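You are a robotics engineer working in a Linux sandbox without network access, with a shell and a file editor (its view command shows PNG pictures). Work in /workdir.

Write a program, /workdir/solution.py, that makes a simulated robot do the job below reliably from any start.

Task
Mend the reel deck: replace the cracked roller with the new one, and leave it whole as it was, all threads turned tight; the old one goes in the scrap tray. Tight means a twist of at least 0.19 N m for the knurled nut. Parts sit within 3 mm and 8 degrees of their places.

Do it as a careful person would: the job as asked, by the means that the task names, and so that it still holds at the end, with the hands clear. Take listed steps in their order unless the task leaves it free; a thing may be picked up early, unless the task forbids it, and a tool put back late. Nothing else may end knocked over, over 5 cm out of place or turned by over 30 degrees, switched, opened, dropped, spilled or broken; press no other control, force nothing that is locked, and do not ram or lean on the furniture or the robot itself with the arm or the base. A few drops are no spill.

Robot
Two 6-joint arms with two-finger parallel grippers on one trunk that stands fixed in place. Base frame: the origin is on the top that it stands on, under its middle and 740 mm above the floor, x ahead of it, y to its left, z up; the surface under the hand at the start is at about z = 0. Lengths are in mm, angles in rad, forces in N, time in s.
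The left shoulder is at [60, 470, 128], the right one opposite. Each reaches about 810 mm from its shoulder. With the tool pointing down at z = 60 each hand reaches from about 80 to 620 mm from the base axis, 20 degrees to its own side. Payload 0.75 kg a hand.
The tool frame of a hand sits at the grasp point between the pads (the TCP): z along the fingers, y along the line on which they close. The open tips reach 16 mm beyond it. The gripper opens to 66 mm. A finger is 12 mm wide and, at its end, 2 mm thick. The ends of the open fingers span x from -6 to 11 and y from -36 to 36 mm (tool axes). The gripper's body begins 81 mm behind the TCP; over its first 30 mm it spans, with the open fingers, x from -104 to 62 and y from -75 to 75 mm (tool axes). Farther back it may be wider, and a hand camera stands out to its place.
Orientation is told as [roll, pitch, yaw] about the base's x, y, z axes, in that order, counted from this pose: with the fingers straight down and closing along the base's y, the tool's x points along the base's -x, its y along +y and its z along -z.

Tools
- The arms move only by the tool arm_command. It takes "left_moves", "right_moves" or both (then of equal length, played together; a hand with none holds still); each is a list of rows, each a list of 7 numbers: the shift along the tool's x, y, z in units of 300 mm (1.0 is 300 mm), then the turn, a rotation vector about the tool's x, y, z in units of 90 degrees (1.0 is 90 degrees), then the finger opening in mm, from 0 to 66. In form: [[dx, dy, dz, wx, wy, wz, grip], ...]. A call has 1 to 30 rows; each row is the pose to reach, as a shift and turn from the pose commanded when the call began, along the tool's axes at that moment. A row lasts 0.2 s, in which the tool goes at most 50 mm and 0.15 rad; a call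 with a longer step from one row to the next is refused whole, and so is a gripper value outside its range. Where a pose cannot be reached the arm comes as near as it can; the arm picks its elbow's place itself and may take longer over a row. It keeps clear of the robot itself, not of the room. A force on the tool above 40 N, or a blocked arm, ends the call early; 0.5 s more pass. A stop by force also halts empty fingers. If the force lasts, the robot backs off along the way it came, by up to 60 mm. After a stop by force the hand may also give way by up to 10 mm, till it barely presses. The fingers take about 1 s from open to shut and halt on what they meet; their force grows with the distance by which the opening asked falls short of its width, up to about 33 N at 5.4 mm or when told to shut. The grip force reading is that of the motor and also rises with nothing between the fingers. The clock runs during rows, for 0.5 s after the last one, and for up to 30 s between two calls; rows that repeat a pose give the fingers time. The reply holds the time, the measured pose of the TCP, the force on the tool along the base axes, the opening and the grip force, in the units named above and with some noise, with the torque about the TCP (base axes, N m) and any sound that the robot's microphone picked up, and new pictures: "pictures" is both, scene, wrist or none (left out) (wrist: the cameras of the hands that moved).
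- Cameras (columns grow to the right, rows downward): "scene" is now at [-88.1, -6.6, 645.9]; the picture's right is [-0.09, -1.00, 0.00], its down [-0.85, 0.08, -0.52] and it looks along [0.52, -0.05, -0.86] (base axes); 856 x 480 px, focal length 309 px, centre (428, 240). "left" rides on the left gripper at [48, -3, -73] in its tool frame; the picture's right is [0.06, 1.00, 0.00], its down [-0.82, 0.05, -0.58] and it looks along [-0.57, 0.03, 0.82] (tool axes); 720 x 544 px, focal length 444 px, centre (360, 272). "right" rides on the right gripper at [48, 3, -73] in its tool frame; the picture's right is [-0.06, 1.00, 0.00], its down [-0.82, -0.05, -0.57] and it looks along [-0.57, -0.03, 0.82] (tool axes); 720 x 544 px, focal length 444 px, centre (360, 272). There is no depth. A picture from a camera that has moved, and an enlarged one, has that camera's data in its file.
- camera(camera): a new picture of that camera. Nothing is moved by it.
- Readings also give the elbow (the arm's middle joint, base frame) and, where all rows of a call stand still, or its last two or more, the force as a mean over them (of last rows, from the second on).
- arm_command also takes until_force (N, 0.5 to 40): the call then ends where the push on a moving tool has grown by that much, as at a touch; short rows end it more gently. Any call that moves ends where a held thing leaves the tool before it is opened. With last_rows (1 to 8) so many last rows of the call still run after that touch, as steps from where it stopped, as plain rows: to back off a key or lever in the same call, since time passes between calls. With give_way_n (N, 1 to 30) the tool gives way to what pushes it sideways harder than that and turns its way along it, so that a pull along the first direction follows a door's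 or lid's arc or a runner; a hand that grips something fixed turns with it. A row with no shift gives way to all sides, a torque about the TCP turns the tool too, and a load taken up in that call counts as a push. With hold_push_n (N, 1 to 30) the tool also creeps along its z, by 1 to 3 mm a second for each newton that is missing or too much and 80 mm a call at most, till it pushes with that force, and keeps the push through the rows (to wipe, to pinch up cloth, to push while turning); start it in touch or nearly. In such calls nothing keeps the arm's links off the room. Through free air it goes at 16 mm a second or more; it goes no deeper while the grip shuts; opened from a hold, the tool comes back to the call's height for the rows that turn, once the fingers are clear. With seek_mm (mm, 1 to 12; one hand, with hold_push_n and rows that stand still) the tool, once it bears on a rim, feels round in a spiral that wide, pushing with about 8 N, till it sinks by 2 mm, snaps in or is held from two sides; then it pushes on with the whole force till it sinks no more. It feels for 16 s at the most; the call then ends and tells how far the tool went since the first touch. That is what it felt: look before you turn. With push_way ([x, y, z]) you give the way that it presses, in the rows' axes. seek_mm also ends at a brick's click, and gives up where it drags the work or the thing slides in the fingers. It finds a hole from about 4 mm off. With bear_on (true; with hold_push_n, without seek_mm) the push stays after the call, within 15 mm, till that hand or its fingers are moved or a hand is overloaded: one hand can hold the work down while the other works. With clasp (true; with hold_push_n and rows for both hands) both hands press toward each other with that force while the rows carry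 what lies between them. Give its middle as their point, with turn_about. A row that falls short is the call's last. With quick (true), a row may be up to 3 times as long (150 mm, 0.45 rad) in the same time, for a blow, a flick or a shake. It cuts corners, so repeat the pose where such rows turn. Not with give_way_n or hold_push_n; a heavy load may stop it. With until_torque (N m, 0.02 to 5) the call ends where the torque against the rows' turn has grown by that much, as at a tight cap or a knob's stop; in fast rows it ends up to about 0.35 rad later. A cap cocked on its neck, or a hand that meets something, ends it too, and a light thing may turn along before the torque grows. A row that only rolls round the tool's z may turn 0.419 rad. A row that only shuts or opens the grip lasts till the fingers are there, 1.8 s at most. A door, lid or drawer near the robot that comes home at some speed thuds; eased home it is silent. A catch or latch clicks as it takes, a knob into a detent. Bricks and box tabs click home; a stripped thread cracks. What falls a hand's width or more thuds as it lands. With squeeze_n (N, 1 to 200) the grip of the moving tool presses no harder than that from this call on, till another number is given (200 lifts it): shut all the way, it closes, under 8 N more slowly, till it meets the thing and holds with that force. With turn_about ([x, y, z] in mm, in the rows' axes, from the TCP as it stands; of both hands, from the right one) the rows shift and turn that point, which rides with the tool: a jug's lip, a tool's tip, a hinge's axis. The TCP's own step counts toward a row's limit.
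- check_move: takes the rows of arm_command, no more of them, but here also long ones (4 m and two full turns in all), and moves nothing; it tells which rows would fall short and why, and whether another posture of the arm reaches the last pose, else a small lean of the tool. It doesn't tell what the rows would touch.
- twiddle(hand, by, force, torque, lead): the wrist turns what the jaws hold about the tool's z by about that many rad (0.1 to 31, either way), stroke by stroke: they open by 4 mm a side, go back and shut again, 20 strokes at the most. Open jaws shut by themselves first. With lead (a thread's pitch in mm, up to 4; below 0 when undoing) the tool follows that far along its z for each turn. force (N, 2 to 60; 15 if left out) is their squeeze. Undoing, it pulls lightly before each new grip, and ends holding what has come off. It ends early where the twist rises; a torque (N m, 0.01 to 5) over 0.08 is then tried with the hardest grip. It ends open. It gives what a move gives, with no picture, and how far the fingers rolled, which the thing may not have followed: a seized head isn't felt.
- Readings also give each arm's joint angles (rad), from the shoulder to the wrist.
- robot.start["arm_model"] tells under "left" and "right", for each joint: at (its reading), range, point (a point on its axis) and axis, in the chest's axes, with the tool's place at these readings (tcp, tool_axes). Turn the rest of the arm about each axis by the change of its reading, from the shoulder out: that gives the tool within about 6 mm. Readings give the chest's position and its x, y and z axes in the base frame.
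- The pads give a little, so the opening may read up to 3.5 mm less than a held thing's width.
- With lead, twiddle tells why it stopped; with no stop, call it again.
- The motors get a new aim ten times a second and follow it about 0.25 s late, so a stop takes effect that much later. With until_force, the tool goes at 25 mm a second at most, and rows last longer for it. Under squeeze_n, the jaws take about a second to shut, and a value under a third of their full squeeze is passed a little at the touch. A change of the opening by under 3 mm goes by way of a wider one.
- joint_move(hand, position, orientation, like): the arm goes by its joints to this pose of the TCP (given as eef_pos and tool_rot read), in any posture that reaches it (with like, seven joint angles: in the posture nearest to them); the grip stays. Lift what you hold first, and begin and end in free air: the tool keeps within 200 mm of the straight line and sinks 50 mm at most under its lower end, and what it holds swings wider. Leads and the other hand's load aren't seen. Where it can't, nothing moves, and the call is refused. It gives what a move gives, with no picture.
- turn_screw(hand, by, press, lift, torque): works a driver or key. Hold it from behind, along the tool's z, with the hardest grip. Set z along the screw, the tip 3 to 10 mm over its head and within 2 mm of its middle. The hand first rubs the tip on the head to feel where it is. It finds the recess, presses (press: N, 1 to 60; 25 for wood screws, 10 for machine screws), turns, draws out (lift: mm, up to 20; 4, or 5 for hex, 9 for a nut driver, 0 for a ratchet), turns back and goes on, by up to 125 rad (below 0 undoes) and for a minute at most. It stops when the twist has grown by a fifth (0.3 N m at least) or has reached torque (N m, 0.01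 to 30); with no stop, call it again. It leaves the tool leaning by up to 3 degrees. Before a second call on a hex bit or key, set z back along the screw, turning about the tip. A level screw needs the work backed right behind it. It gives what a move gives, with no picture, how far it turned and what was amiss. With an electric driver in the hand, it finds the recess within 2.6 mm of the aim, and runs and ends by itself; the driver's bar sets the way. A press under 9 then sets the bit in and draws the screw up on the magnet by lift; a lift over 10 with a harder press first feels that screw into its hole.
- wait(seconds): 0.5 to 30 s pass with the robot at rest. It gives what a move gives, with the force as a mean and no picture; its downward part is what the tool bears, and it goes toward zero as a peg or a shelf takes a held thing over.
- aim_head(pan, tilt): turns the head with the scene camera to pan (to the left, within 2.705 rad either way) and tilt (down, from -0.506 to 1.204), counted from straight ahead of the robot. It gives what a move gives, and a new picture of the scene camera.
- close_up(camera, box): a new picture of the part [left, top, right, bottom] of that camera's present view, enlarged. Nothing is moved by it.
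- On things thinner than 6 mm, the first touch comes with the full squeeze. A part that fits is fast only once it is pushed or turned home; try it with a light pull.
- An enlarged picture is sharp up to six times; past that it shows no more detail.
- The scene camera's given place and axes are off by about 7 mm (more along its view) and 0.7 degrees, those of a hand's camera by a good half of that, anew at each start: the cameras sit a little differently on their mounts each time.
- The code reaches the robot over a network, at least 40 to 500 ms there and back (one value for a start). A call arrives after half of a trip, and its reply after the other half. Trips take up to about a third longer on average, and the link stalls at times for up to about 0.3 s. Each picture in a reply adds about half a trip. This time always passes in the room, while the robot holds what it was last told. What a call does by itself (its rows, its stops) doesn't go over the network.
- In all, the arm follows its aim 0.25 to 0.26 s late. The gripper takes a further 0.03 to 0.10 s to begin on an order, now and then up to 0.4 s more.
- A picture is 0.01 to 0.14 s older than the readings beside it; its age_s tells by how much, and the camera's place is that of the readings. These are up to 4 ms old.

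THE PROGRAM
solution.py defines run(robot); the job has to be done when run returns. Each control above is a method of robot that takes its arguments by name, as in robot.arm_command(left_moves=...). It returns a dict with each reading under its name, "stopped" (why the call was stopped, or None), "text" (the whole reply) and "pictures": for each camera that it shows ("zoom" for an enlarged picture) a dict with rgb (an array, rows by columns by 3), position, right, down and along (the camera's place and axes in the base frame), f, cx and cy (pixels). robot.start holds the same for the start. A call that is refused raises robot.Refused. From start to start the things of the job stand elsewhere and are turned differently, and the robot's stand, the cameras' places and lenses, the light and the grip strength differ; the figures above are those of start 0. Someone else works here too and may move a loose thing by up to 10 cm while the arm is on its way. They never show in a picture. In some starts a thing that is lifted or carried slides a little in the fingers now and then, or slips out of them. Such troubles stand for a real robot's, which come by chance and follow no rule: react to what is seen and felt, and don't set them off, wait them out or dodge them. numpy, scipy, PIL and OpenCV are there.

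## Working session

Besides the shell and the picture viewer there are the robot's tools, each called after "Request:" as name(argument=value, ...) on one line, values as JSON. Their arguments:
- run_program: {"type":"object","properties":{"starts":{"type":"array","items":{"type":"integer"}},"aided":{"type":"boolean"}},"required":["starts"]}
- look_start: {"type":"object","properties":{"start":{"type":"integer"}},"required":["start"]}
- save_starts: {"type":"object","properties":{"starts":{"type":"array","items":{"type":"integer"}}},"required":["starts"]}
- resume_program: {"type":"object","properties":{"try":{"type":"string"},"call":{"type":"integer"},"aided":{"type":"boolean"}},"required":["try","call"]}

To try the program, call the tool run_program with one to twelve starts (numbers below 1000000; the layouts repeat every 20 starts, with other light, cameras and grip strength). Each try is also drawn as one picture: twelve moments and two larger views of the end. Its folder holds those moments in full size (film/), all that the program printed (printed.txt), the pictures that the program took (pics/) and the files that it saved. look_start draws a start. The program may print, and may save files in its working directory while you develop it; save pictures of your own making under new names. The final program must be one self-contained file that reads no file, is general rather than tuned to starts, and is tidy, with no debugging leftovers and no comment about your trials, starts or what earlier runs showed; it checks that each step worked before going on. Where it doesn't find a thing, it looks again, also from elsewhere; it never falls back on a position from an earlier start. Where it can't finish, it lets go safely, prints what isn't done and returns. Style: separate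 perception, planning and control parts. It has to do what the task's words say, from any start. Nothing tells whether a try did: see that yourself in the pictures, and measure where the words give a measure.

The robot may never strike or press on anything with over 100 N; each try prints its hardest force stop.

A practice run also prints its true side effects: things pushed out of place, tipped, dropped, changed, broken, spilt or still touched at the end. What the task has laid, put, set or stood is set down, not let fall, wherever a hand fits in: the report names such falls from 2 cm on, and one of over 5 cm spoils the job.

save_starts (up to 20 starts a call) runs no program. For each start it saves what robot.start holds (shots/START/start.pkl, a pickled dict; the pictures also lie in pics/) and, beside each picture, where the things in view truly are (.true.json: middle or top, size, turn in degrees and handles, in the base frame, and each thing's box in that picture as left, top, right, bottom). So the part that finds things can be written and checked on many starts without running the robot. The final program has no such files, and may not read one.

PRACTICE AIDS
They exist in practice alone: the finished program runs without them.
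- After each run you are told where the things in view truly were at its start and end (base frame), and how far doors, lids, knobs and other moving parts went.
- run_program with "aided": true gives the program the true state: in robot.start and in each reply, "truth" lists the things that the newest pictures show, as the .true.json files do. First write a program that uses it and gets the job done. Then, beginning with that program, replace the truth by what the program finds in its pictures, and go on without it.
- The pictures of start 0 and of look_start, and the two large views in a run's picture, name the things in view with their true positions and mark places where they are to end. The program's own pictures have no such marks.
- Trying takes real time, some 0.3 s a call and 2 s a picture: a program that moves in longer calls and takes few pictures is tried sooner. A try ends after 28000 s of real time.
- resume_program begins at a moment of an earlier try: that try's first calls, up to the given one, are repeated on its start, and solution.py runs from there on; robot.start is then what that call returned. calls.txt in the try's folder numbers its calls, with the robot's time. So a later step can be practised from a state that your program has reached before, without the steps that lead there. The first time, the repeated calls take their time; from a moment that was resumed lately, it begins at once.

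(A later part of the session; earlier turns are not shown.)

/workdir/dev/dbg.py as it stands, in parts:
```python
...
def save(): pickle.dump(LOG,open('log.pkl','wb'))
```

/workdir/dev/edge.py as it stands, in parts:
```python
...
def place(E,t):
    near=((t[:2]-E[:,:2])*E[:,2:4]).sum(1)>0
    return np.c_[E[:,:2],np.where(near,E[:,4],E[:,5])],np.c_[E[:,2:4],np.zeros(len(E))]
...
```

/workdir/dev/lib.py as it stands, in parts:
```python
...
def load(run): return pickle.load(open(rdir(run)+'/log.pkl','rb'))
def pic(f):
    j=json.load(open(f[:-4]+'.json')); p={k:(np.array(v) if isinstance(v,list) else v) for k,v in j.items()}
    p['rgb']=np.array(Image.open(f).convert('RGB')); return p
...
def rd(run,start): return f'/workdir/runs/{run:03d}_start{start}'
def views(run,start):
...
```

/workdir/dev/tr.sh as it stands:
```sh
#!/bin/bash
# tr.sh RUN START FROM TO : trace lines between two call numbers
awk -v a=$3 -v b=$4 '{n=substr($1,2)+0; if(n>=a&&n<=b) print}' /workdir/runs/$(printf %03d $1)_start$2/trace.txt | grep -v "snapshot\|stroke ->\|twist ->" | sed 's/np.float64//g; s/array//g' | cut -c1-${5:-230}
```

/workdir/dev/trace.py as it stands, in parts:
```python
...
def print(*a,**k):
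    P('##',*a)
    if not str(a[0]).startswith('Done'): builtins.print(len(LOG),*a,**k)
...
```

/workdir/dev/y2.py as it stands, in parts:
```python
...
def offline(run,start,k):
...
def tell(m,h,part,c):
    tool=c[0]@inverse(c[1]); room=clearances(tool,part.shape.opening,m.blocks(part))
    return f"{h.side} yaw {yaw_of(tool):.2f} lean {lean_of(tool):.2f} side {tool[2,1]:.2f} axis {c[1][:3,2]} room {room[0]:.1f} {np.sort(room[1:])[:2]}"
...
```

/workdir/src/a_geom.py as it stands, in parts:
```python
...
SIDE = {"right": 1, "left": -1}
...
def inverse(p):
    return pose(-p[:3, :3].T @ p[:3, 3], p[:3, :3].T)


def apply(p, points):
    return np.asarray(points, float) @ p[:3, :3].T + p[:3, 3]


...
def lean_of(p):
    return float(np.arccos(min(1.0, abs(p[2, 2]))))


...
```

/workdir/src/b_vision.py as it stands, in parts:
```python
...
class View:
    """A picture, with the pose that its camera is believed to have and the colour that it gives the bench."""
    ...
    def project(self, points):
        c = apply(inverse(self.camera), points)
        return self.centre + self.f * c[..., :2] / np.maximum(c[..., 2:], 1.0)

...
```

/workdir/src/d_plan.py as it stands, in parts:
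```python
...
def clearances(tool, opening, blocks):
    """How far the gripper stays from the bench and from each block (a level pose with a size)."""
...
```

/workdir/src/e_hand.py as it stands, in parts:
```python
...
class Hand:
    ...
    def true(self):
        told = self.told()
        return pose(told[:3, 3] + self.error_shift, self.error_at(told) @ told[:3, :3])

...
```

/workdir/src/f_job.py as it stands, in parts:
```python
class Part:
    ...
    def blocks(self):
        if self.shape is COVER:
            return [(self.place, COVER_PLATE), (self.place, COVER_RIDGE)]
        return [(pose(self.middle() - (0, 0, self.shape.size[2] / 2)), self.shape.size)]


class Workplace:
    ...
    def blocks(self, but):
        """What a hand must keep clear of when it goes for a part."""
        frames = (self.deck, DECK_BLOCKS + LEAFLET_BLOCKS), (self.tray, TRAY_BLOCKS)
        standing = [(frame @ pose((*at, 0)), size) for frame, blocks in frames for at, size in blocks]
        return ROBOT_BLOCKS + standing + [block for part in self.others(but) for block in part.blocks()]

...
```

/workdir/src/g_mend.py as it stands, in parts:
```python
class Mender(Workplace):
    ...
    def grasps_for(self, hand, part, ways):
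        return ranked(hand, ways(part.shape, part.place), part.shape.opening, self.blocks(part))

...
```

Request:
run_program(starts=[44,45,46,47,48,49,50,51,52,53,54,55], aided=true)

```text
start 44: the program ran to its end; ended at 1353 s after 786 calls; force stops 0; side effects: none; picture: runs/038_start44/film.png
truly, at the start (base frame, mm): new roller middle [381.0, -307.0, 20.0], turned -8.0 degrees; head cover middle [328.0, 20.0, 94.0], turned -90.0 degrees; knurled nut middle [328.0, 95.0, 104.0], turned -90.0 degrees; knurled nut middle [328.0, -55.0, 104.0], turned -90.0 degrees; scrap tray inside top [326.0, 343.0, 4.0], turned -120.0 degrees; portable reel deck middle [370.0, 20.0, 52.0], turned -90.0 degrees; scrap tray middle [326.0, 343.0, 15.0], turned -120.0 degrees; spares board middle [376.0, -325.0, 6.0], turned -90.0 degrees; reel deck leaflet middle [656.0, -53.0, 133.0], turned -88.0 degrees
truly, at the end (base frame, mm): head cover middle [328.0, 20.0, 93.0], turned -90.0 degrees; knurled nut middle [328.0, 95.0, 104.0], turned -132.0 degrees; knurled nut middle [328.0, -55.0, 104.0], turned 164.0 degrees; cracked roller middle [329.0, 344.0, 13.0], turned -81.0 degrees; scrap tray inside top [329.0, 342.0, 4.0], turned -120.0 degrees; scrap tray middle [329.0, 342.0, 15.0], turned -120.0 degrees; spares board middle [376.0, -325.0, 6.0], turned -90.0 degrees; film viewer plug middle [197.0, -635.0, 215.0], turned 90.0 degrees; film viewer cord middle [214.0, -702.0, 134.0]; portable reel deck middle [370.0, 20.0, 52.0], turned -90.0 degrees
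96 INJECT left nut [-38.  74. 140.]
98 the left nut slipped out of the fingers; trying again
346 the right nut is not where it was seen; trying again
362 the right nut is not where it was seen; trying again
515 INJECT right nut [  3. -68. 139.]
517 the right nut slipped out of the fingers; trying again

start 45: the program ran to its end; ended at 2160 s after 1113 calls; force stops 0; side effects: none; picture: runs/038_start45/film.png
truly, at the start (base frame, mm): new roller middle [227.0, -334.0, 20.0], turned -54.0 degrees; head cover middle [278.0, 20.0, 94.0], turned -90.0 degrees; knurled nut middle [278.0, 95.0, 104.0], turned -90.0 degrees; knurled nut middle [278.0, -55.0, 104.0], turned -90.0 degrees; scrap tray inside top [349.0, 305.0, 4.0], turned -85.0 degrees; portable reel deck middle [320.0, 20.0, 52.0], turned -90.0 degrees; spares board middle [296.0, -310.0, 6.0], turned -95.0 degrees; reel deck leaflet middle [600.0, 144.0, 133.0], turned -86.0 degrees; scrap tray middle [349.0, 305.0, 15.0], turned -85.0 degrees
truly, at the end (base frame, mm): head cover middle [278.0, 20.0, 93.0], turned -90.0 degrees; knurled nut middle [278.0, 95.0, 104.0], turned 103.0 degrees; knurled nut middle [278.0, -55.0, 104.0], turned 72.0 degrees; cracked roller middle [353.0, 312.0, 13.0], turned -80.0 degrees; scrap tray inside top [350.0, 305.0, 4.0], turned -85.0 degrees; spares board middle [296.0, -310.0, 6.0], turned -95.0 degrees; scrap tray middle [350.0, 305.0, 15.0], turned -85.0 degrees; film viewer plug middle [147.0, -635.0, 215.0], turned 90.0 degrees; film viewer take-up reel middle [262.0, -729.0, 260.0], turned to 0.0 degrees (shut 0.0, open 360.0); film viewer cord middle [164.0, -702.0, 134.0]; portable reel deck middle [320.0, 20.0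, 52.0], turned -90.0 degrees; reel deck leaflet middle [600.0, 144.0, 133.0], turned -86.0 degrees
truly, parts that move: film viewer take-up reel turns from 0 (shut) to 360 (open) degrees: 0 at the start, 0 to 0 on the way, 0 at the end
98 INJECT left nut [-28.  72. 140.]
100 the left nut slipped out of the fingers; trying again
543 INJECT right nut [ -5. -69. 137.]
545 the right nut slipped out of the fingers; trying again
557 the right hand cannot get at the right nut; trying again
558 neither hand can get at the right nut; trying again

start 46: the program ran to its end; ended at 1068 s after 774 calls; force stops 0; side effects: none; picture: runs/038_start46/film.png
truly, at the start (base frame, mm): new roller middle [214.0, -251.0, 20.0], turned -140.0 degrees; head cover middle [278.0, 20.0, 94.0], turned -90.0 degrees; knurled nut middle [278.0, 95.0, 104.0], turned -90.0 degrees; knurled nut middle [278.0, -55.0, 104.0], turned -90.0 degrees; scrap tray inside top [415.0, 337.0, 4.0], turned -84.0 degrees; portable reel deck middle [320.0, 20.0, 52.0], turned -90.0 degrees; scrap tray middle [415.0, 337.0, 15.0], turned -84.0 degrees; spares board middle [316.0, -291.0, 6.0], turned -86.0 degrees; reel deck leaflet middle [595.0, -11.0, 133.0], turned -89.0 degrees
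truly, at the end (base frame, mm): head cover middle [278.0, 20.0, 93.0], turned -90.0 degrees; knurled nut middle [278.0, 95.0, 104.0], turned 151.0 degrees; knurled nut middle [278.0, -55.0, 104.0], turned 161.0 degrees; cracked roller middle [421.0, 340.0, 13.0], turned -78.0 degrees; scrap tray inside top [416.0, 337.0, 4.0], turned -84.0 degrees; spares board middle [316.0, -291.0, 6.0], turned -86.0 degrees; scrap tray middle [416.0, 337.0, 15.0], turned -84.0 degrees; portable reel deck middle [320.0, 20.0, 52.0], turned -90.0 degrees
240 INJECT cover [-180.  126.  161.]
242 the cover slipped out of the fingers; trying again
260 the right nut is not where it was seen; trying again
273 the right nut is not where it was seen; trying again

start 47: the program ran to its end; ended at 1158 s after 793 calls; force stops 0; side effects: none; picture: runs/038_start47/film.png
truly, at the start (base frame, mm): new roller middle [282.0, -271.0, 20.0], turned 141.0 degrees; head cover middle [328.0, -30.0, 94.0], turned -90.0 degrees; knurled nut middle [328.0, 45.0, 104.0], turned -90.0 degrees; knurled nut middle [328.0, -105.0, 104.0], turned -90.0 degrees; scrap tray inside top [332.0, 245.0, 4.0], turned -76.0 degrees; portable reel deck middle [370.0, -30.0, 52.0], turned -90.0 degrees; scrap tray middle [332.0, 245.0, 15.0], turned -76.0 degrees; spares board middle [369.0, -362.0, 6.0], turned -87.0 degrees; reel deck leaflet middle [672.0, 60.0, 133.0], turned -93.0 degrees
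truly, at the end (base frame, mm): head cover middle [329.0, -29.0, 93.0], turned -90.0 degrees; knurled nut middle [328.0, 45.0, 104.0], turned -19.0 degrees; knurled nut middle [328.0, -105.0, 104.0], turned 164.0 degrees; cracked roller middle [339.0, 252.0, 13.0], turned -104.0 degrees; scrap tray inside top [334.0, 246.0, 4.0], turned -76.0 degrees; spares board middle [369.0, -362.0, 6.0], turned -87.0 degrees; scrap tray middle [334.0, 246.0, 15.0], turned -76.0 degrees; portable reel deck middle [370.0, -30.0, 52.0], turned -90.0 degrees; film viewer cord middle [214.0, -752.0, 134.0]
400 INJECT right nut [  8. -70. 139.]
402 the right nut slipped out of the fingers; trying again
580 INJECT left nut [-18.  72. 138.]
582 the left nut slipped out of the fingers; trying again
618 the left hand does not get to its place; trying again

start 48: the program ran to its end; ended at 1132 s after 743 calls; force stops 0; side effects: none; picture: runs/038_start48/film.png
truly, at the start (base frame, mm): new roller middle [297.0, -315.0, 20.0], turned -28.0 degrees; head cover middle [278.0, -80.0, 94.0], turned -90.0 degrees; knurled nut middle [278.0, -5.0, 104.0], turned -90.0 degrees; knurled nut middle [278.0, -155.0, 104.0], turned -90.0 degrees; scrap tray inside top [359.0, 234.0, 4.0], turned -95.0 degrees; portable reel deck middle [320.0, -80.0, 52.0], turned -90.0 degrees; spares board middle [296.0, -394.0, 6.0], turned -97.0 degrees; scrap tray middle [359.0, 234.0, 15.0], turned -95.0 degrees; reel deck leaflet middle [620.0, -66.0, 133.0], turned -85.0 degrees
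truly, at the end (base frame, mm): head cover middle [279.0, -79.0, 93.0], turned -90.0 degrees; knurled nut middle [278.0, -5.0, 104.0], turned -101.0 degrees; knurled nut middle [278.0, -155.0, 104.0], turned 158.0 degrees; cracked roller middle [361.0, 237.0, 13.0], turned -103.0 degrees; scrap tray inside top [359.0, 233.0, 4.0], turned -95.0 degrees; spares board middle [296.0, -394.0, 6.0], turned -97.0 degrees; scrap tray middle [359.0, 233.0, 15.0], turned -95.0 degrees; portable reel deck middle [320.0, -80.0, 52.0], turned -90.0 degrees
106 INJECT left nut [-24.  74. 138.]
108 the left nut slipped out of the fingers; trying again
290 the cracked roller is not where it was seen; trying again
464 INJECT right nut [  0. -73. 138.]
466 the right nut slipped out of the fingers; trying again

start 49: the program ran to its end; ended at 1507 s after 811 calls; force stops 1, the hardest at 53 N; side effects: none; picture: runs/038_start49/film.png
truly, at the start (base frame, mm): new roller middle [336.0, -370.0, 20.0], turned 135.0 degrees; head cover middle [328.0, -30.0, 94.0], turned -90.0 degrees; knurled nut middle [328.0, 45.0, 104.0], turned -90.0 degrees; knurled nut middle [328.0, -105.0, 104.0], turned -90.0 degrees; scrap tray inside top [357.0, 312.0, 4.0], turned -58.0 degrees; portable reel deck middle [370.0, -30.0, 52.0], turned -90.0 degrees; spares board middle [340.0, -363.0, 6.0], turned -78.0 degrees; scrap tray middle [357.0, 312.0, 15.0], turned -58.0 degrees; reel deck leaflet middle [619.0, 92.0, 133.0], turned -87.0 degrees
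truly, at the end (base frame, mm): head cover middle [328.0, -29.0, 93.0], turned -90.0 degrees; knurled nut middle [328.0, 45.0, 104.0], turned -26.0 degrees; knurled nut middle [328.0, -105.0, 104.0], turned -177.0 degrees; cracked roller middle [362.0, 318.0, 13.0], turned -22.0 degrees; scrap tray inside top [359.0, 311.0, 4.0], turned -58.0 degrees; spares board middle [340.0, -363.0, 6.0], turned -78.0 degrees; scrap tray middle [359.0, 311.0, 15.0], turned -58.0 degrees; portable reel deck middle [370.0, -30.0, 52.0], turned -90.0 degrees; film viewer cord middle [214.0, -752.0, 134.0]
267 INJECT cracked roller [-77.  -8. 105.]
269 the cracked roller slipped out of the fingers; trying again
435 INJECT right nut [ -0. -71. 141.]
437 the right nut slipped out of the fingers; trying again
504 the right hand met something on its way; trying again

start 50: the program ran to its end; ended at 1786 s after 887 calls; force stops 0; side effects: none; picture: runs/038_start50/film.png
truly, at the start (base frame, mm): new roller middle [277.0, -259.0, 20.0], turned 142.0 degrees; head cover middle [278.0, 20.0, 94.0], turned -90.0 degrees; knurled nut middle [278.0, 95.0, 104.0], turned -90.0 degrees; knurled nut middle [278.0, -55.0, 104.0], turned -90.0 degrees; scrap tray inside top [428.0, 337.0, 4.0], turned -97.0 degrees; portable reel deck middle [320.0, 20.0, 52.0], turned -90.0 degrees; spares board middle [330.0, -288.0, 6.0], turned -91.0 degrees; reel deck leaflet middle [609.0, -5.0, 133.0], turned -87.0 degrees; scrap tray middle [428.0, 337.0, 15.0], turned -97.0 degrees
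truly, at the end (base frame, mm): new roller middle [277.0, -259.0, 20.0], turned 142.0 degrees; head cover middle [135.0, 150.0, 14.0], turned -92.0 degrees; knurled nut middle [327.0, 86.0, 74.0], turned -148.0 degrees; knurled nut middle [328.0, -47.0, 74.0], turned 146.0 degrees; cracked roller middle [421.0, 411.0, 19.0], turned -7.0 degrees; scrap tray inside top [428.0, 337.0, 4.0], turned -97.0 degrees; spares board middle [330.0, -288.0, 6.0], turned -91.0 degrees; scrap tray middle [428.0, 337.0, 15.0], turned -97.0 degrees; film viewer plug middle [147.0, -635.0, 215.0], turned 90.0 degrees; film viewer cord middle [164.0, -702.0, 134.0]; portable reel deck middle [320.0, 20.0, 52.0], turned -90.0 degrees
89 INJECT left nut [-25.  72. 139.]
91 the left nut slipped out of the fingers; trying again
254 INJECT cracked roller [ 76. 240. 162.]
256 the cracked roller slipped out of the fingers; trying again
288 the right hand cannot get at the cracked roller; trying again
289 neither hand can get at the cracked roller; trying again
337 neither hand can get at the cracked roller; trying again
400 the cracked roller was not found; trying again
455 Could not put the cracked roller in the scrap tray: the cracked roller was not found.
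508 the cracked roller was not found; trying again
559 the cracked roller was not found; trying again
609 the cracked roller was not found; trying again
637 the right hand cannot get at the cracked roller; trying again
638 neither hand can get at the cracked roller; trying again
667 Could not put the cracked roller in the scrap tray: the right hand cannot get at the cracked roller.
669 neither hand can get at the cracked roller; trying again
724 neither hand can get at the cracked roller; trying again
768 the cracked roller was not found; trying again
814 neither hand can get at the cracked roller; trying again
857 the cracked roller was not found; trying again
885 Could not put the cracked roller in the scrap tray: the cracked roller is not where it was seen.
887 Stopped. Not done: put the cracked roller in the scrap tray, fit the new roller, fit the cover, fit and tighten the right nut, fit and tighten the left nut, bring the hands clear.

start 51: the program ran to its end; ended at 1665 s after 817 calls; force stops 0; side effects: none; picture: runs/038_start51/film.png
truly, at the start (base frame, mm): new roller middle [330.0, -298.0, 20.0], turned -54.0 degrees; head cover middle [278.0, -80.0, 94.0], turned -90.0 degrees; knurled nut middle [278.0, -5.0, 104.0], turned -90.0 degrees; knurled nut middle [278.0, -155.0, 104.0], turned -90.0 degrees; scrap tray inside top [321.0, 226.0, 4.0], turned -91.0 degrees; scrap tray middle [321.0, 226.0, 15.0], turned -91.0 degrees; portable reel deck middle [320.0, -80.0, 52.0], turned -90.0 degrees; spares board middle [305.0, -389.0, 6.0], turned -90.0 degrees; reel deck leaflet middle [611.0, -84.0, 133.0], turned -92.0 degrees
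truly, at the end (base frame, mm): head cover middle [278.0, -80.0, 93.0], turned -90.0 degrees; knurled nut middle [278.0, -5.0, 104.0], turned 38.0 degrees; knurled nut middle [278.0, -155.0, 104.0], turned 126.0 degrees; cracked roller middle [320.0, 227.0, 13.0], turned -49.0 degrees; scrap tray inside top [322.0, 225.0, 4.0], turned -91.0 degrees; spares board middle [305.0, -389.0, 6.0], turned -90.0 degrees; scrap tray middle [322.0, 225.0, 15.0], turned -91.0 degrees; portable reel deck middle [320.0, -80.0, 52.0], turned -90.0 degrees
184 INJECT right nut [-22. -73. 140.]
186 the right nut slipped out of the fingers; trying again
280 the right hand met something on its way; trying again
311 the right nut is not where it was seen; trying again
419 INJECT cracked roller [-103.   36.  120.]
421 the cracked roller slipped out of the fingers; trying again

start 52: the program ran to its end; ended at 1382 s after 882 calls; force stops 0; side effects: none; picture: runs/038_start52/film.png
truly, at the start (base frame, mm): new roller middle [349.0, -302.0, 20.0], turned -104.0 degrees; head cover middle [278.0, 20.0, 94.0], turned -90.0 degrees; knurled nut middle [278.0, 95.0, 104.0], turned -90.0 degrees; knurled nut middle [278.0, -55.0, 104.0], turned -90.0 degrees; scrap tray inside top [320.0, 351.0, 4.0], turned -101.0 degrees; portable reel deck middle [320.0, 20.0, 52.0], turned -90.0 degrees; scrap tray middle [320.0, 351.0, 15.0], turned -101.0 degrees; reel deck leaflet middle [571.0, 89.0, 133.0], turned -94.0 degrees; spares board middle [317.0, -325.0, 6.0], turned -97.0 degrees
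truly, at the end (base frame, mm): head cover middle [278.0, 21.0, 93.0], turned -90.0 degrees; knurled nut middle [278.0, 95.0, 104.0], turned 34.0 degrees; knurled nut middle [278.0, -55.0, 104.0], turned 159.0 degrees; cracked roller middle [328.0, 357.0, 13.0], turned 11.0 degrees; scrap tray inside top [321.0, 351.0, 4.0], turned -101.0 degrees; spares board middle [317.0, -325.0, 6.0], turned -97.0 degrees; scrap tray middle [321.0, 351.0, 15.0], turned -101.0 degrees; film viewer plug middle [147.0, -635.0, 215.0], turned 90.0 degrees; film viewer take-up reel middle [262.0, -729.0, 260.0], turned to 0.0 degrees (shut 0.0, open 360.0); film viewer cord middle [164.0, -702.0, 134.0]; portable reel deck middle [320.0, 20.0, 52.0], turned -90.0 degrees; reel deck leaflet middle [571.0, 89.0, 133.0], turned -94.0 degrees
truly, parts that move: film viewer take-up reel turns from 0 (shut) to 360 (open) degrees: 0 at the start, 0 to 0 on the way, 0 at the end
105 INJECT left nut [-13.  71. 140.]
107 the left nut slipped out of the fingers; trying again
373 INJECT cracked roller [-29.  86. 140.]
375 the cracked roller slipped out of the fingers; trying again

start 53: the program ran to its end; ended at 1488 s after 881 calls; force stops 0; side effects: none; picture: runs/038_start53/film.png
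truly, at the start (base frame, mm): new roller middle [193.0, -339.0, 20.0], turned -137.0 degrees; head cover middle [278.0, -30.0, 94.0], turned -90.0 degrees; knurled nut middle [278.0, 45.0, 104.0], turned -90.0 degrees; knurled nut middle [278.0, -105.0, 104.0], turned -90.0 degrees; scrap tray inside top [288.0, 300.0, 4.0], turned -95.0 degrees; portable reel deck middle [320.0, -30.0, 52.0], turned -90.0 degrees; spares board middle [293.0, -332.0, 6.0], turned -86.0 degrees; scrap tray middle [288.0, 300.0, 15.0], turned -95.0 degrees; reel deck leaflet middle [620.0, 7.0, 133.0], turned -93.0 degrees
truly, at the end (base frame, mm): head cover middle [278.0, -30.0, 93.0], turned -90.0 degrees; knurled nut middle [278.0, 45.0, 104.0], turned -83.0 degrees; knurled nut middle [278.0, -105.0, 104.0], turned 141.0 degrees; cracked roller middle [288.0, 296.0, 13.0], turned -73.0 degrees; scrap tray inside top [290.0, 296.0, 4.0], turned -95.0 degrees; spares board middle [293.0, -332.0, 6.0], turned -86.0 degrees; scrap tray middle [290.0, 296.0, 15.0], turned -95.0 degrees; portable reel deck middle [320.0, -30.0, 52.0], turned -90.0 degrees
193 INJECT right nut [  3. -68. 138.]
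195 the right nut slipped out of the fingers; trying again
604 INJECT left nut [-28.  72. 138.]
606 the left nut slipped out of the fingers; trying again

start 54: the program ran to its end; ended at 1626 s after 918 calls; force stops 0; side effects: none; picture: runs/038_start54/film.png
truly, at the start (base frame, mm): new roller middle [191.0, -259.0, 20.0], turned 49.0 degrees; head cover middle [278.0, 20.0, 94.0], turned -90.0 degrees; knurled nut middle [278.0, 95.0, 104.0], turned -90.0 degrees; knurled nut middle [278.0, -55.0, 104.0], turned -90.0 degrees; scrap tray inside top [292.0, 355.0, 4.0], turned -59.0 degrees; portable reel deck middle [320.0, 20.0, 52.0], turned -90.0 degrees; scrap tray middle [292.0, 355.0, 15.0], turned -59.0 degrees; reel deck leaflet middle [573.0, 54.0, 133.0], turned -91.0 degrees; spares board middle [276.0, -293.0, 6.0], turned -91.0 degrees
truly, at the end (base frame, mm): head cover middle [278.0, 20.0, 93.0], turned -90.0 degrees; knurled nut middle [278.0, 95.0, 104.0], turned -180.0 degrees; knurled nut middle [278.0, -55.0, 104.0], turned 147.0 degrees; cracked roller middle [285.0, 352.0, 13.0], turned 169.0 degrees; scrap tray inside top [292.0, 355.0, 4.0], turned -59.0 degrees; scrap tray middle [292.0, 355.0, 15.0], turned -59.0 degrees; spares board middle [276.0, -293.0, 6.0], turned -91.0 degrees; film viewer plug middle [147.0, -635.0, 215.0], turned 90.0 degrees; film viewer cord middle [164.0, -702.0, 134.0]; portable reel deck middle [320.0, 20.0, 52.0], turned -90.0 degrees; reel deck leaflet middle [573.0, 54.0, 133.0], turned -91.0 degrees
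100 INJECT left nut [-30.  75. 139.]
102 the left nut slipped out of the fingers; trying again
439 INJECT cracked roller [-39.  38. 123.]
441 the cracked roller slipped out of the fingers; trying again
497 neither hand can get at the cracked roller; trying again

start 55: the program ran to its end; ended at 1317 s after 803 calls; force stops 0; side effects: none; picture: runs/038_start55/film.png
truly, at the start (base frame, mm): new roller middle [235.0, -218.0, 20.0], turned 71.0 degrees; head cover middle [328.0, -30.0, 94.0], turned -90.0 degrees; knurled nut middle [328.0, 45.0, 104.0], turned -90.0 degrees; knurled nut middle [328.0, -105.0, 104.0], turned -90.0 degrees; scrap tray inside top [462.0, 261.0, 4.0], turned -88.0 degrees; portable reel deck middle [370.0, -30.0, 52.0], turned -90.0 degrees; spares board middle [344.0, -346.0, 6.0], turned -95.0 degrees; scrap tray middle [462.0, 261.0, 15.0], turned -88.0 degrees; reel deck leaflet middle [658.0, 10.0, 133.0], turned -92.0 degrees
truly, at the end (base frame, mm): head cover middle [328.0, -30.0, 93.0], turned -90.0 degrees; knurled nut middle [328.0, 45.0, 104.0], turned -28.0 degrees; knurled nut middle [328.0, -105.0, 104.0], turned -124.0 degrees; cracked roller middle [467.0, 266.0, 13.0], turned -95.0 degrees; scrap tray inside top [463.0, 261.0, 4.0], turned -88.0 degrees; spares board middle [344.0, -346.0, 6.0], turned -95.0 degrees; scrap tray middle [463.0, 261.0, 15.0], turned -88.0 degrees; portable reel deck middle [370.0, -30.0, 52.0], turned -90.0 degrees; film viewer cord middle [214.0, -752.0, 134.0]
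266 INJECT cracked roller [-167.   31.   78.]
268 the cracked roller slipped out of the fingers; trying again
288 the cracked roller is not where it was seen; trying again
421 INJECT right nut [ -2. -72. 139.]
423 the right nut slipped out of the fingers; trying again
```

```bash
cd /workdir; dev/tr.sh 38 49 470 520 190 | tail -22; echo; dev/tr.sh 38 51 255 312 190 | tail -30
```

```text
[504 t948] ## the right hand met something on its way; trying again
[505 t949] >> joint_move stops so far: 1, the hardest at 53 N
[506 t953] >> arm_command stops so far: 1, the hardest at 53 N
[506 t953] take right right nut
[506 t953]  pick right right nut
[507 t956]   >> arm_command stops so far: 1, the hardest at 53 N
[508 t957]   >> arm_command stops so far: 1, the hardest at 53 N
[509 t957]    look pic101 tcp [-261.53 -192.83 84.73] Fz 6.5
[509 t957]   sight -> True 82/98 82/98 (6.5s) right nut at [-270.5 -203.83 11.91] tilt 88.1 | T [110.0, -227.0, 13.0] err [-0.3 -1.5 -0.7] yaw -61.0 tilt 90
[510 t966]   >> arm_command stops so far: 1, the hardest at 53 N
[511 t973]   >> arm_command stops so far: 1, the hardest at 53 N
[512 t976]   >> arm_command stops so far: 1, the hardest at 53 N
[513 t979]   >> arm_command stops so far: 1, the hardest at 53 N
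[514 t979]    look pic102 tcp [-225.71 -181.79 41.03] Fz 4.8
[514 t979]   sight -> True 69/85 right nut at [-271.35 -195.94 16.75] tilt 88.0 | T [110.0, -227.0, 13.0] err [-1. 6.1 4.2] yaw -61.0 tilt 90
[515 t981]   >> arm_command stops so far: 1, the hardest at 53 N
[516 t981]    look pic103 tcp [-228.1 -173.88 45.83] Fz -6.6
[516 t981]   sight -> True 68/85 right nut at [-271.74 -195.7 16.39] tilt 87.3 | T [110.0, -227.0, 13.0] err [-1.4 6.3 3.9] yaw -61.0 tilt 90
[517 t983]   >> arm_command stops so far: 1, the hardest at 53 N
[518 t985]   >> arm_command stops so far: 1, the hardest at 53 N
[519 t986]   >> arm_command stops so far: 1, the hardest at 53 N
[520 t987]   >> arm_command stops so far: 1, the hardest at 53 N

[299 t629]    let_go right
[300 t630]     >> arm_command hardest press of base, trunk or arm so far: 43 N
[300 t630]     >> arm_command stops so far: 1
[301 t633]     >> arm_command hardest press of base, trunk or arm so far: 43 N
[301 t633]     >> arm_command stops so far: 1
[302 t633]     look pic51 tcp [-141.76 -231.27 47.35] Fz -8.3
[302 t633]    sight -> True 40/126 44/68 (3.1s) right nut at [-198.59 -208.63 7.48] tilt 72.9 | T [142.0, -292.0, 16.0] err [-10. 0.3 -5.1] yaw -35.0 tilt 111
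[302 t633]  pick right right nut
[303 t640]   >> arm_command hardest press of base, trunk or arm so far: 43 N
[303 t640]   >> arm_command stops so far: 1
[304 t646]   >> arm_command hardest press of base, trunk or arm so far: 43 N
[304 t646]   >> arm_command stops so far: 1
[305 t650]   >> arm_command hardest press of base, trunk or arm so far: 43 N
[305 t650]   >> arm_command stops so far: 1
[306 t652]   >> arm_command hardest press of base, trunk or arm so far: 43 N
[306 t652]   >> arm_command stops so far: 1
[307 t652]    look pic52 tcp [-188.31 -211.9 80.75] Fz 5.8
[307 t652]   sight -> True 29/64 63/88 (6.7s) right nut at [-170.55 -212.62 23.28] tilt 107.2 | T [142.0, -292.0, 16.0] err [-3. 2.8 3.9] yaw -35.0 tilt 111
[308 t662]   >> arm_command hardest press of base, trunk or arm so far: 43 N
[308 t662]   >> arm_command stops so far: 1
[309 t668]   >> arm_command hardest press of base, trunk or arm so far: 43 N
[309 t668]   >> arm_command stops so far: 1
[310 t670]   >> arm_command hardest press of base, trunk or arm so far: 43 N
[310 t670]   >> arm_command stops so far: 1
[311 t670]    look pic53 tcp [-208.42 -199.94 56.35] Fz 6.0
[311 t670]   sight -> False 50/98 right nut at [-170.55 -212.62 23.28] tilt 107.2 | T [142.0, -292.0, 16.0] err [-3. 2.8 3.9] yaw -35.0 tilt 111
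[311 t670] ## the right nut is not where it was seen; trying again
[312 t675] >> arm_command hardest press of base, trunk or arm so far: 43 N
[312 t675] >> arm_command stops so far: 1
[312 t675] search right nut
```

```bash
cd /workdir && f(){ dev/tr.sh 38 $1 $2 $3 230 | grep -v "so far"; }; f 49 484 505; echo; f 51 258 301; cat > dev/z3.py <<'EOF'
# z3.py RUN START FROM TO : calls with poses, joints, forces
exec(open('/workdir/dev/lib.py').read())
run,s,a,b=map(int,sys.argv[1:5]); L=pickle.load(open(rd(run,s)+'/log.pkl','rb'))
for k,name,kw,r in L[a-1:b]:
    for side in SIDE:
        if side+'_moves' in kw or kw.get('hand')==side:
            print(k,name,side,len(kw.get(side+'_moves',[])),np.array(r[side+'_eef_pos']).round(),np.array(r[side+'_tool_rot']),'q',np.array(r[side+'_joint angles'])[[0,1,3,4,5,6]],'el',np.array(r[side+'_elbow']).round(),'F',np.array(r[side+'_ft_force']).round(),(r['stopped'] or '')[:90])
EOF
python3 dev/z3.py 38 49 499 505; python3 dev/z3.py 38 51 276 282
```

```text
[488 t914]    sink -> z 27.6 [(37.3, 5.6), (35.1, 5.0), (33.0, 6.5), (31.3, 5.5), (28.1, 3.5), (27.5, 6.0), (26.6, 14.7), (29.2, -3.1)]
[488 t914]    let_go right
[491 t918]     look pic97 tcp [-272.67 -213.51 67.33] Fz -9.1
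[491 t918]    sight -> True 38/93 106/122 (2.8s) right nut at [-267.92 -207.6 9.6 ] tilt 87.5 | T [110.0, -227.0, 13.0] err [ 2.3 -5.4 -2.9] yaw -61.0 tilt 90
[491 t918]  pick right right nut
[493 t924]    look pic98 tcp [-257.25 -201.93 79.03] Fz -1.9
[493 t924]   sight -> True 80/98 80/98 (6.1s) right nut at [-271.22 -203.2 12.19] tilt 87.9 | T [110.0, -227.0, 13.0] err [-1. -0.9 -0.4] yaw -61.0 tilt 90
[501 t943]    look pic99 tcp [-234.91 -182.87 51.23] Fz 11.5
[501 t943]   sight -> True 82/104 right nut at [-271.58 -197.05 15.88] tilt 88.9 | T [110.0, -227.0, 13.0] err [-1.3 5.1 3.1] yaw -61.0 tilt 90
[503 t945]    look pic100 tcp [-234.71 -178.27 54.73] Fz 12.4
[503 t945]   sight -> True 90/105 right nut at [-271.68 -196.92 15.72] tilt 89.2 | T [110.0, -227.0, 13.0] err [-1.4 5.3 2.9] yaw -61.0 tilt 90
[504 t948]   >> arm_command stopped in row 3 (right hand): the force on the tool passed its limit at 53 N (the readings are from after the stop); the commanded pose is now the measured one
[504 t948] ## the right hand met something on its way; trying again

[259 t529]     look pic43 tcp [-134.14 -227.73 58.75] Fz -8.3
[259 t529]    sight -> True 27/124 60/98 (2.3s) right nut at [-190.37 -203.44 23.97] tilt 177.6 | T [119.0, -276.0, 12.0] err [10.5 -7.9 0.5] yaw 156.0 tilt 180
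[259 t529]  pick right right nut
[264 t548]    look pic44 tcp [-191.55 -204.27 81.95] Fz 6.6
[264 t548]   sight -> True 84/126 84/126 (6.0s) right nut at [-203.37 -192.9 24.06] tilt 179.1 | T [119.0, -276.0, 12.0] err [-2.4 2.9 0.6] yaw 156.0 tilt 180
[268 t563]    look pic45 tcp [-178.82 -201.07 46.95] Fz 6.3
[268 t563]   sight -> True 79/124 right nut at [-199.65 -197.35 23.15] tilt 177.9 | T [119.0, -276.0, 12.0] err [ 1.4 -1.8 -0.3] yaw 156.0 tilt 180
[270 t566]    look pic46 tcp [-174.55 -204.71 45.85] Fz 0.0
[270 t566]   sight -> True 84/126 right nut at [-200.34 -197.25 22.68] tilt 177.1 | T [119.0, -276.0, 12.0] err [ 0.8 -1.8 -0.8] yaw 156.0 tilt 180
[273 t572]   pull -> True Fz -9.5
[275 t575]   look pic47 tcp [-194.11 -199.75 57.65] Fz -10.1 held 64/95 [ 8.11 -0.14 -0.63] [-35.1 0.1] w24.8 right nut at [-199.98 -197.28 62.7 ] tilt 175.3 | T [120.0, -278.0, 51.0] err [ 0.5 -0.1 0.2] yaw 157.0 tilt 180
[275 t575]  put_aside right right nut right
[276 t575]   set_down right nut [ 260.11 -566. 13. ] yaw 1.58
[276 t575]    carry right right nut
[280 t596]     >> arm_command the right wrist leant on something, up to 43 N
[280 t596]     >> arm_command stopped in row 7 (right hand): the arm was blocked (hand on something outside); the commanded pose is now the measured one
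[280 t596] ## the right hand met something on its way; trying again
[281 t598] >> joint_move the right wrist leant on something, up to 10 N
[282 t602] take right right nut
[282 t602]  put_aside right right nut right
[283 t602]   set_down right nut [ 156.98 -289.25 13. ] yaw 2.76
[283 t602]    carry right right nut
[286 t609]    look pic50 tcp [-168.76 -218.45 46.45] Fz 5.1 held None [ 8.11 -0.14 -0.63] [-35.1 0.1] w24.8 right nut at [-163.67 -220.42 40.42] tilt 89.8 | T [145.0, -295.0, 41.0] err [ 0.7 -1. -0.5] yaw 25.0 tilt 91
[286 t609]    sink z 46.4 lean 0.91
[299 t629]    sink -> z 24.1 [(31.3, 4.9), (29.1, 3.9), (26.9, 3.7), (25.1, 5.5), (23.0, 4.9), (21.5, 9.1), (20.6, 12.4), (21.2, -8.1)]
[299 t629]    let_go right
499 arm_command right 2 [ 135. -216.   53.] [0.04 0.66 0.51] q [1.02 0.24 2.03 0.35 1.45 0.38] el [ 128. -359.  405.] F [-0.  1. 12.] 
500 arm_command right 2 [ 135. -216.   53.] [0.04 0.66 0.51] q [1.02 0.24 2.03 0.35 1.45 0.38] el [ 128. -359.  405.] F [-2.  2. 12.] 
502 arm_command right 2 [ 135. -211.   56.] [0.04 0.69 0.5 ] q [1.02 0.26 2.   0.36 1.48 0.39] el [ 130. -355.  402.] F [ -7. -11.  12.] 
504 arm_command right 3 [ 135. -208.   47.] [0.06 0.62 0.49] q [1.03 0.24 2.04 0.36 1.4  0.4 ] el [ 126. -358.  405.] F [-3. -4. -2.] stopped in row 3 (right hand): the force on the tool passed its limit at 53 N (the reading
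505 joint_move right 0 [ 135. -207.   47.] [0.06 0.62 0.49] q [1.03 0.24 2.04 0.36 1.39 0.4 ] el [ 126. -358.  405.] F [0. 1. 2.] 
277 arm_command right 6 [ 123. -279.  156.] [-0.03  0.6  -0.45] q [ 0.72 -0.39  2.32  0.54  1.5   1.04] el [  17. -508.  428.] F [ 1.  1. -9.] 
278 arm_command right 27 [ 197. -437.  157.] [0.81 0.05 0.42] q [-0.44 -0.34  2.38  0.47  1.77 -0.91] el [  20. -451.  431.] F [-6.  4. -4.] 
279 arm_command right 23 [ 259. -570.  156.] [-0.04 -0.9   1.55] q [-0.93 -0.01  2.09  0.54  1.78 -2.56] el [  94. -516.  428.] F [-6.  8. -0.] 
280 arm_command right 7 [ 260. -570.   60.] [-0.07 -0.89  1.58] q [-0.94  0.2   2.22  0.54  1.49 -2.75] el [ 130. -565.  410.] F [ 1. -2.  1.] stopped in row 7 (right hand): the arm was blocked (hand on something outside); the comman
281 joint_move right 0 [ 260. -570.   60.] [-0.08 -0.89  1.59] q [-0.94  0.2   2.22  0.54  1.49 -2.75] el [ 130. -565.  410.] F [-2.  5.  1.] 
282 arm_command right 14 [ 260. -571.  156.] [-0.07 -0.9   1.58] q [-0.94 -0.01  2.09  0.55  1.78 -2.58] el [  94. -516.  429.] F [-0. -0. -8.] 
```

```bash
cd /workdir && cat dev/y2.py | head -30; grep -E "set_down|snapshot" runs/038_start49/trace.txt | sed -n 1,30p | cut -c1-120 | tail -14; python3 - <<'EOF'
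exec(open('/workdir/dev/lib.py').read())
V=views(38,51); v=[x for x in V if x['fn']=='fit_deck'][0]
import glob
f=sorted(glob.glob(rd(38,51)+'/pics/*scene.png'))[1]; w=View(pic(f)); im=cv2.resize(w.rgb,None,fx=1.5,fy=1.5)
for y in (-600,600):
  for z,c in ((0,(0,255,0)),(130,(255,0,255))):
    p=w.project(np.array([[0,-80+y,z],[600,-80+y,z]],float))*1.5; cv2.line(im,tuple(p[0].astype(int)),tuple(p[1].astype(int)),c,1)
Image.fromarray(im).save('view/a.png')
EOF
```

```text
exec(open('/workdir/dev/lib.py').read())
import time
def offline(run,start,k):
    S=pickle.load(open(rd(run,start)+'/snaps.pkl','rb'))[k-1]
    Hand.__init__=lambda h,link,side:None
    class R: start=S['readings']
    m=Mender(R)
    m.deck,m.tray,m.scene_error,m.cover_range,m.undone,m.first_heights=[S[k] for k in('deck','tray','scene_error','cover_range','undone','first')]
    for p,(a,b,c) in zip(m.parts,S['parts']): p.place,p.hold,p.lost=a,b,c
    for s,h in m.hands.items():
        h.__dict__.update(S['hands'][s]); h.link=m.link; h.load=None if h.load is None else m.parts[h.load]
    return m
def tell(m,h,part,c):
    tool=c[0]@inverse(c[1]); room=clearances(tool,part.shape.opening,m.blocks(part))
    return f"{h.side} yaw {yaw_of(tool):.2f} lean {lean_of(tool):.2f} side {tool[2,1]:.2f} axis {c[1][:3,2]} room {room[0]:.1f} {np.sort(room[1:])[:2]}"
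if __name__=='__main__':
  for s,k,name in ((20,9,'new'),(23,6,'cover'),(25,6,'cover'),(31,12,'nut')):
    m=offline(18,s,k); part=m.nuts['right'] if name=='nut' else getattr(m,name)
    print(s,part.name,apply(inverse(m.deck),part.place[:3,3]),part.place[:3,3],'axis',part.place[:3,2],yaw_of(part.place))
    for h in m.hands.values():
        for ways in (grasps,rough_grasps):
            t=time.time(); c=m.grasps_for(h,part,ways)
            print('  ',h.side,ways.__name__,len(c),f'{time.time()-t:.1f}s',tell(m,h,part,c[0]) if c else '')
        spot=upright(part.middle()-(0,0,part.shape.size[2]/2),yaw_of(part.place))
        for ways,height in itertools.product((grasps,rough_grasps),(55,80,35)):
            c=ranked(h,ways(part.shape,raised(spot,height)),part.shape.opening,m.blocks(part),8,0)
            if c: print('     hover',ways.__name__,height,tell(m,h,part,c[0])); break
[264 t510]   set_down cracked roller [152. 40. 0.] yaw 1.29
[271 t523] snapshot 6 trouble call 271
[293 t562]   set_down cracked roller [152. 40. 0.] yaw 0.81
[327 t630] set_down cracked roller [379.6 312.15 4. ] yaw -0.60
[335 t641] snapshot 7 scrap_roller call 335
[373 t704] snapshot 8 fit_roller call 373
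[417 t772] snapshot 9 fit_cover call 417
[439 t814] snapshot 10 trouble call 439
[460 t866]   set_down right nut [ 128. -240. 0.] yaw -2.73
[506 t953] snapshot 11 trouble call 506
[524 t992]   set_down right nut [ 92. -240. 0.] yaw 1.02
[674 t1260] snapshot 12 fit_nut call 674
[808 t1501] snapshot 13 fit_nut call 808
[811 t1506] snapshot 14 finish call 811
```

View /workdir/view/a.png

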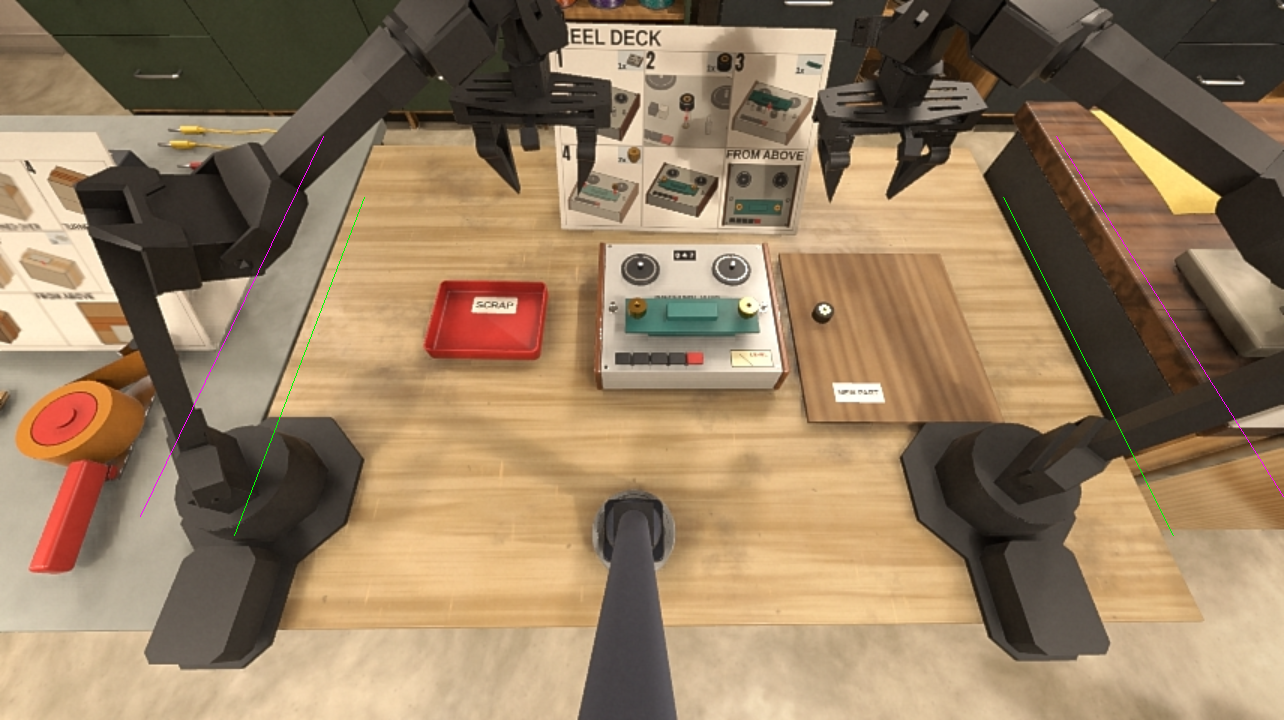

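```bash
cd /workdir && cat > /tmp/t.py <<'EOF'
__name__='x'
exec(open('/workdir/dev/y2.py').read())
m=offline(38,49,11); part=m.nuts['right']; h=m.hands['right']
print(apply(inverse(m.deck),part.place[:3,3]),part.place[:3,2])
def dense(opening):
    body=[(x,y,z) for x in np.linspace(-104,62,34) for y in np.linspace(-75,75,31) for z in (-81,-96,-111)]
    return np.vstack([gp(opening),body])
gp=gripper_points
for ways in (grasps,rough_grasps):
    for c in m.grasps_for(h,part,ways)[:3]:
        tool=c[0]@inverse(c[1]); B=m.blocks(part)
        gripper_points=gp; r=clearances(tool,39,B)[1:]
        gripper_points=dense; r2=clearances(tool,39,B)[1:]; gripper_points=gp
        print(ways.__name__,tell(m,h,part,c),r2.min().round(1),B[r2.argmin()][0][:3,3],B[r2.argmin()][1])
L=pickle.load(open(rd(38,49)+'/log.pkl','rb'))
for k in (498,500,502,504):
    h.link.readings=L[k-1][3]; t=h.true(); gripper_points=dense; r=clearances(t,39,m.blocks(part)); print(k,t[:3,3],lean_of(t),r[0].round(1),np.sort(r[1:])[:2],m.blocks(part)[r[1:].argmin()][1])
EOF
python3 /tmp/t.py; python3 dev/z3.py 38 49 494 498; ls runs/038_start49/pics | sed -n '100,104p'
```

```text
[-271.68 -196.92   15.72] [0.89 0.45 0.01]
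grasps right yaw -2.67 lean 0.85 side 0.00 axis [ 0.65  0.   -0.76] room 8.0 [21.44 52.73] 18.7 [390.07 -33.09  -0.  ] (234.0, 270.0, 62.6)
grasps right yaw 0.47 lean 0.62 side 0.00 axis [-0.81  0.   -0.59] room 10.3 [ 2.83 58.02] -1.7 [390.07 -33.09  -0.  ] (234.0, 270.0, 62.6)
rough_grasps right yaw 0.47 lean 0.00 side -0.00 axis [-1.    0.   -0.01] room 11.9 [67.53 68.61] 66.7 [390.07 -33.09  -0.  ] (234.0, 270.0, 62.6)
rough_grasps right yaw 2.04 lean 0.00 side -0.00 axis [-0.   -1.   -0.01] room 11.9 [74.12 90.05] 74.1 [  60. -470.    0.] (170, 170, 90)
rough_grasps right yaw -1.10 lean 0.00 side 0.00 axis [ 0.    1.   -0.01] room 11.9 [39.09 90.09] 39.1 [  60. -470.    0.] (170, 170, 90)
498 [ 155.47 -216.25   51.23] 0.6023820386756437 35.7 [-2.85 40.16] (234.0, 270.0, 62.6)
500 [ 155.47 -216.35   51.23] 0.6034564832179611 35.7 [-2.85 40.18] (234.0, 270.0, 62.6)
502 [ 155.67 -211.75   54.73] 0.6292227182945519 39.3 [-3.63 37.05] (234.0, 270.0, 62.6)
504 [ 155.27 -208.75   45.53] 0.5621684610536464 29.5 [-4.11 38.27] (234.0, 270.0, 62.6)
494 arm_command right 5 [ 113. -236.  162.] [0.04 0.05 0.67] q [ 1.29 -0.36  2.16  0.07  1.35  0.62] el [  46. -518.  430.] F [-1.  1. -8.] 
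495 arm_command right 9 [ 135. -217.  161.] [0.03 0.67 0.51] q [1.02 0.07 1.87 0.35 1.78 0.5 ] el [ 101. -402.  423.] F [-6. -8. -3.] 
496 arm_command right 7 [ 135. -215.   53.] [0.04 0.67 0.5 ] q [1.02 0.24 2.03 0.35 1.45 0.38] el [ 128. -359.  405.] F [-1.  2. 18.] 
497 arm_command right 2 [ 135. -215.   53.] [0.04 0.66 0.5 ] q [1.02 0.24 2.03 0.35 1.45 0.39] el [ 128. -359.  405.] F [-1.  2. 18.] 
498 arm_command right 2 [ 135. -215.   53.] [0.04 0.66 0.5 ] q [1.02 0.24 2.03 0.35 1.45 0.38] el [ 128. -359.  405.] F [ 0.  1. 13.] 
321_zoom.png
322_zoom.json
322_zoom.png
325_right.json
325_right.png
```

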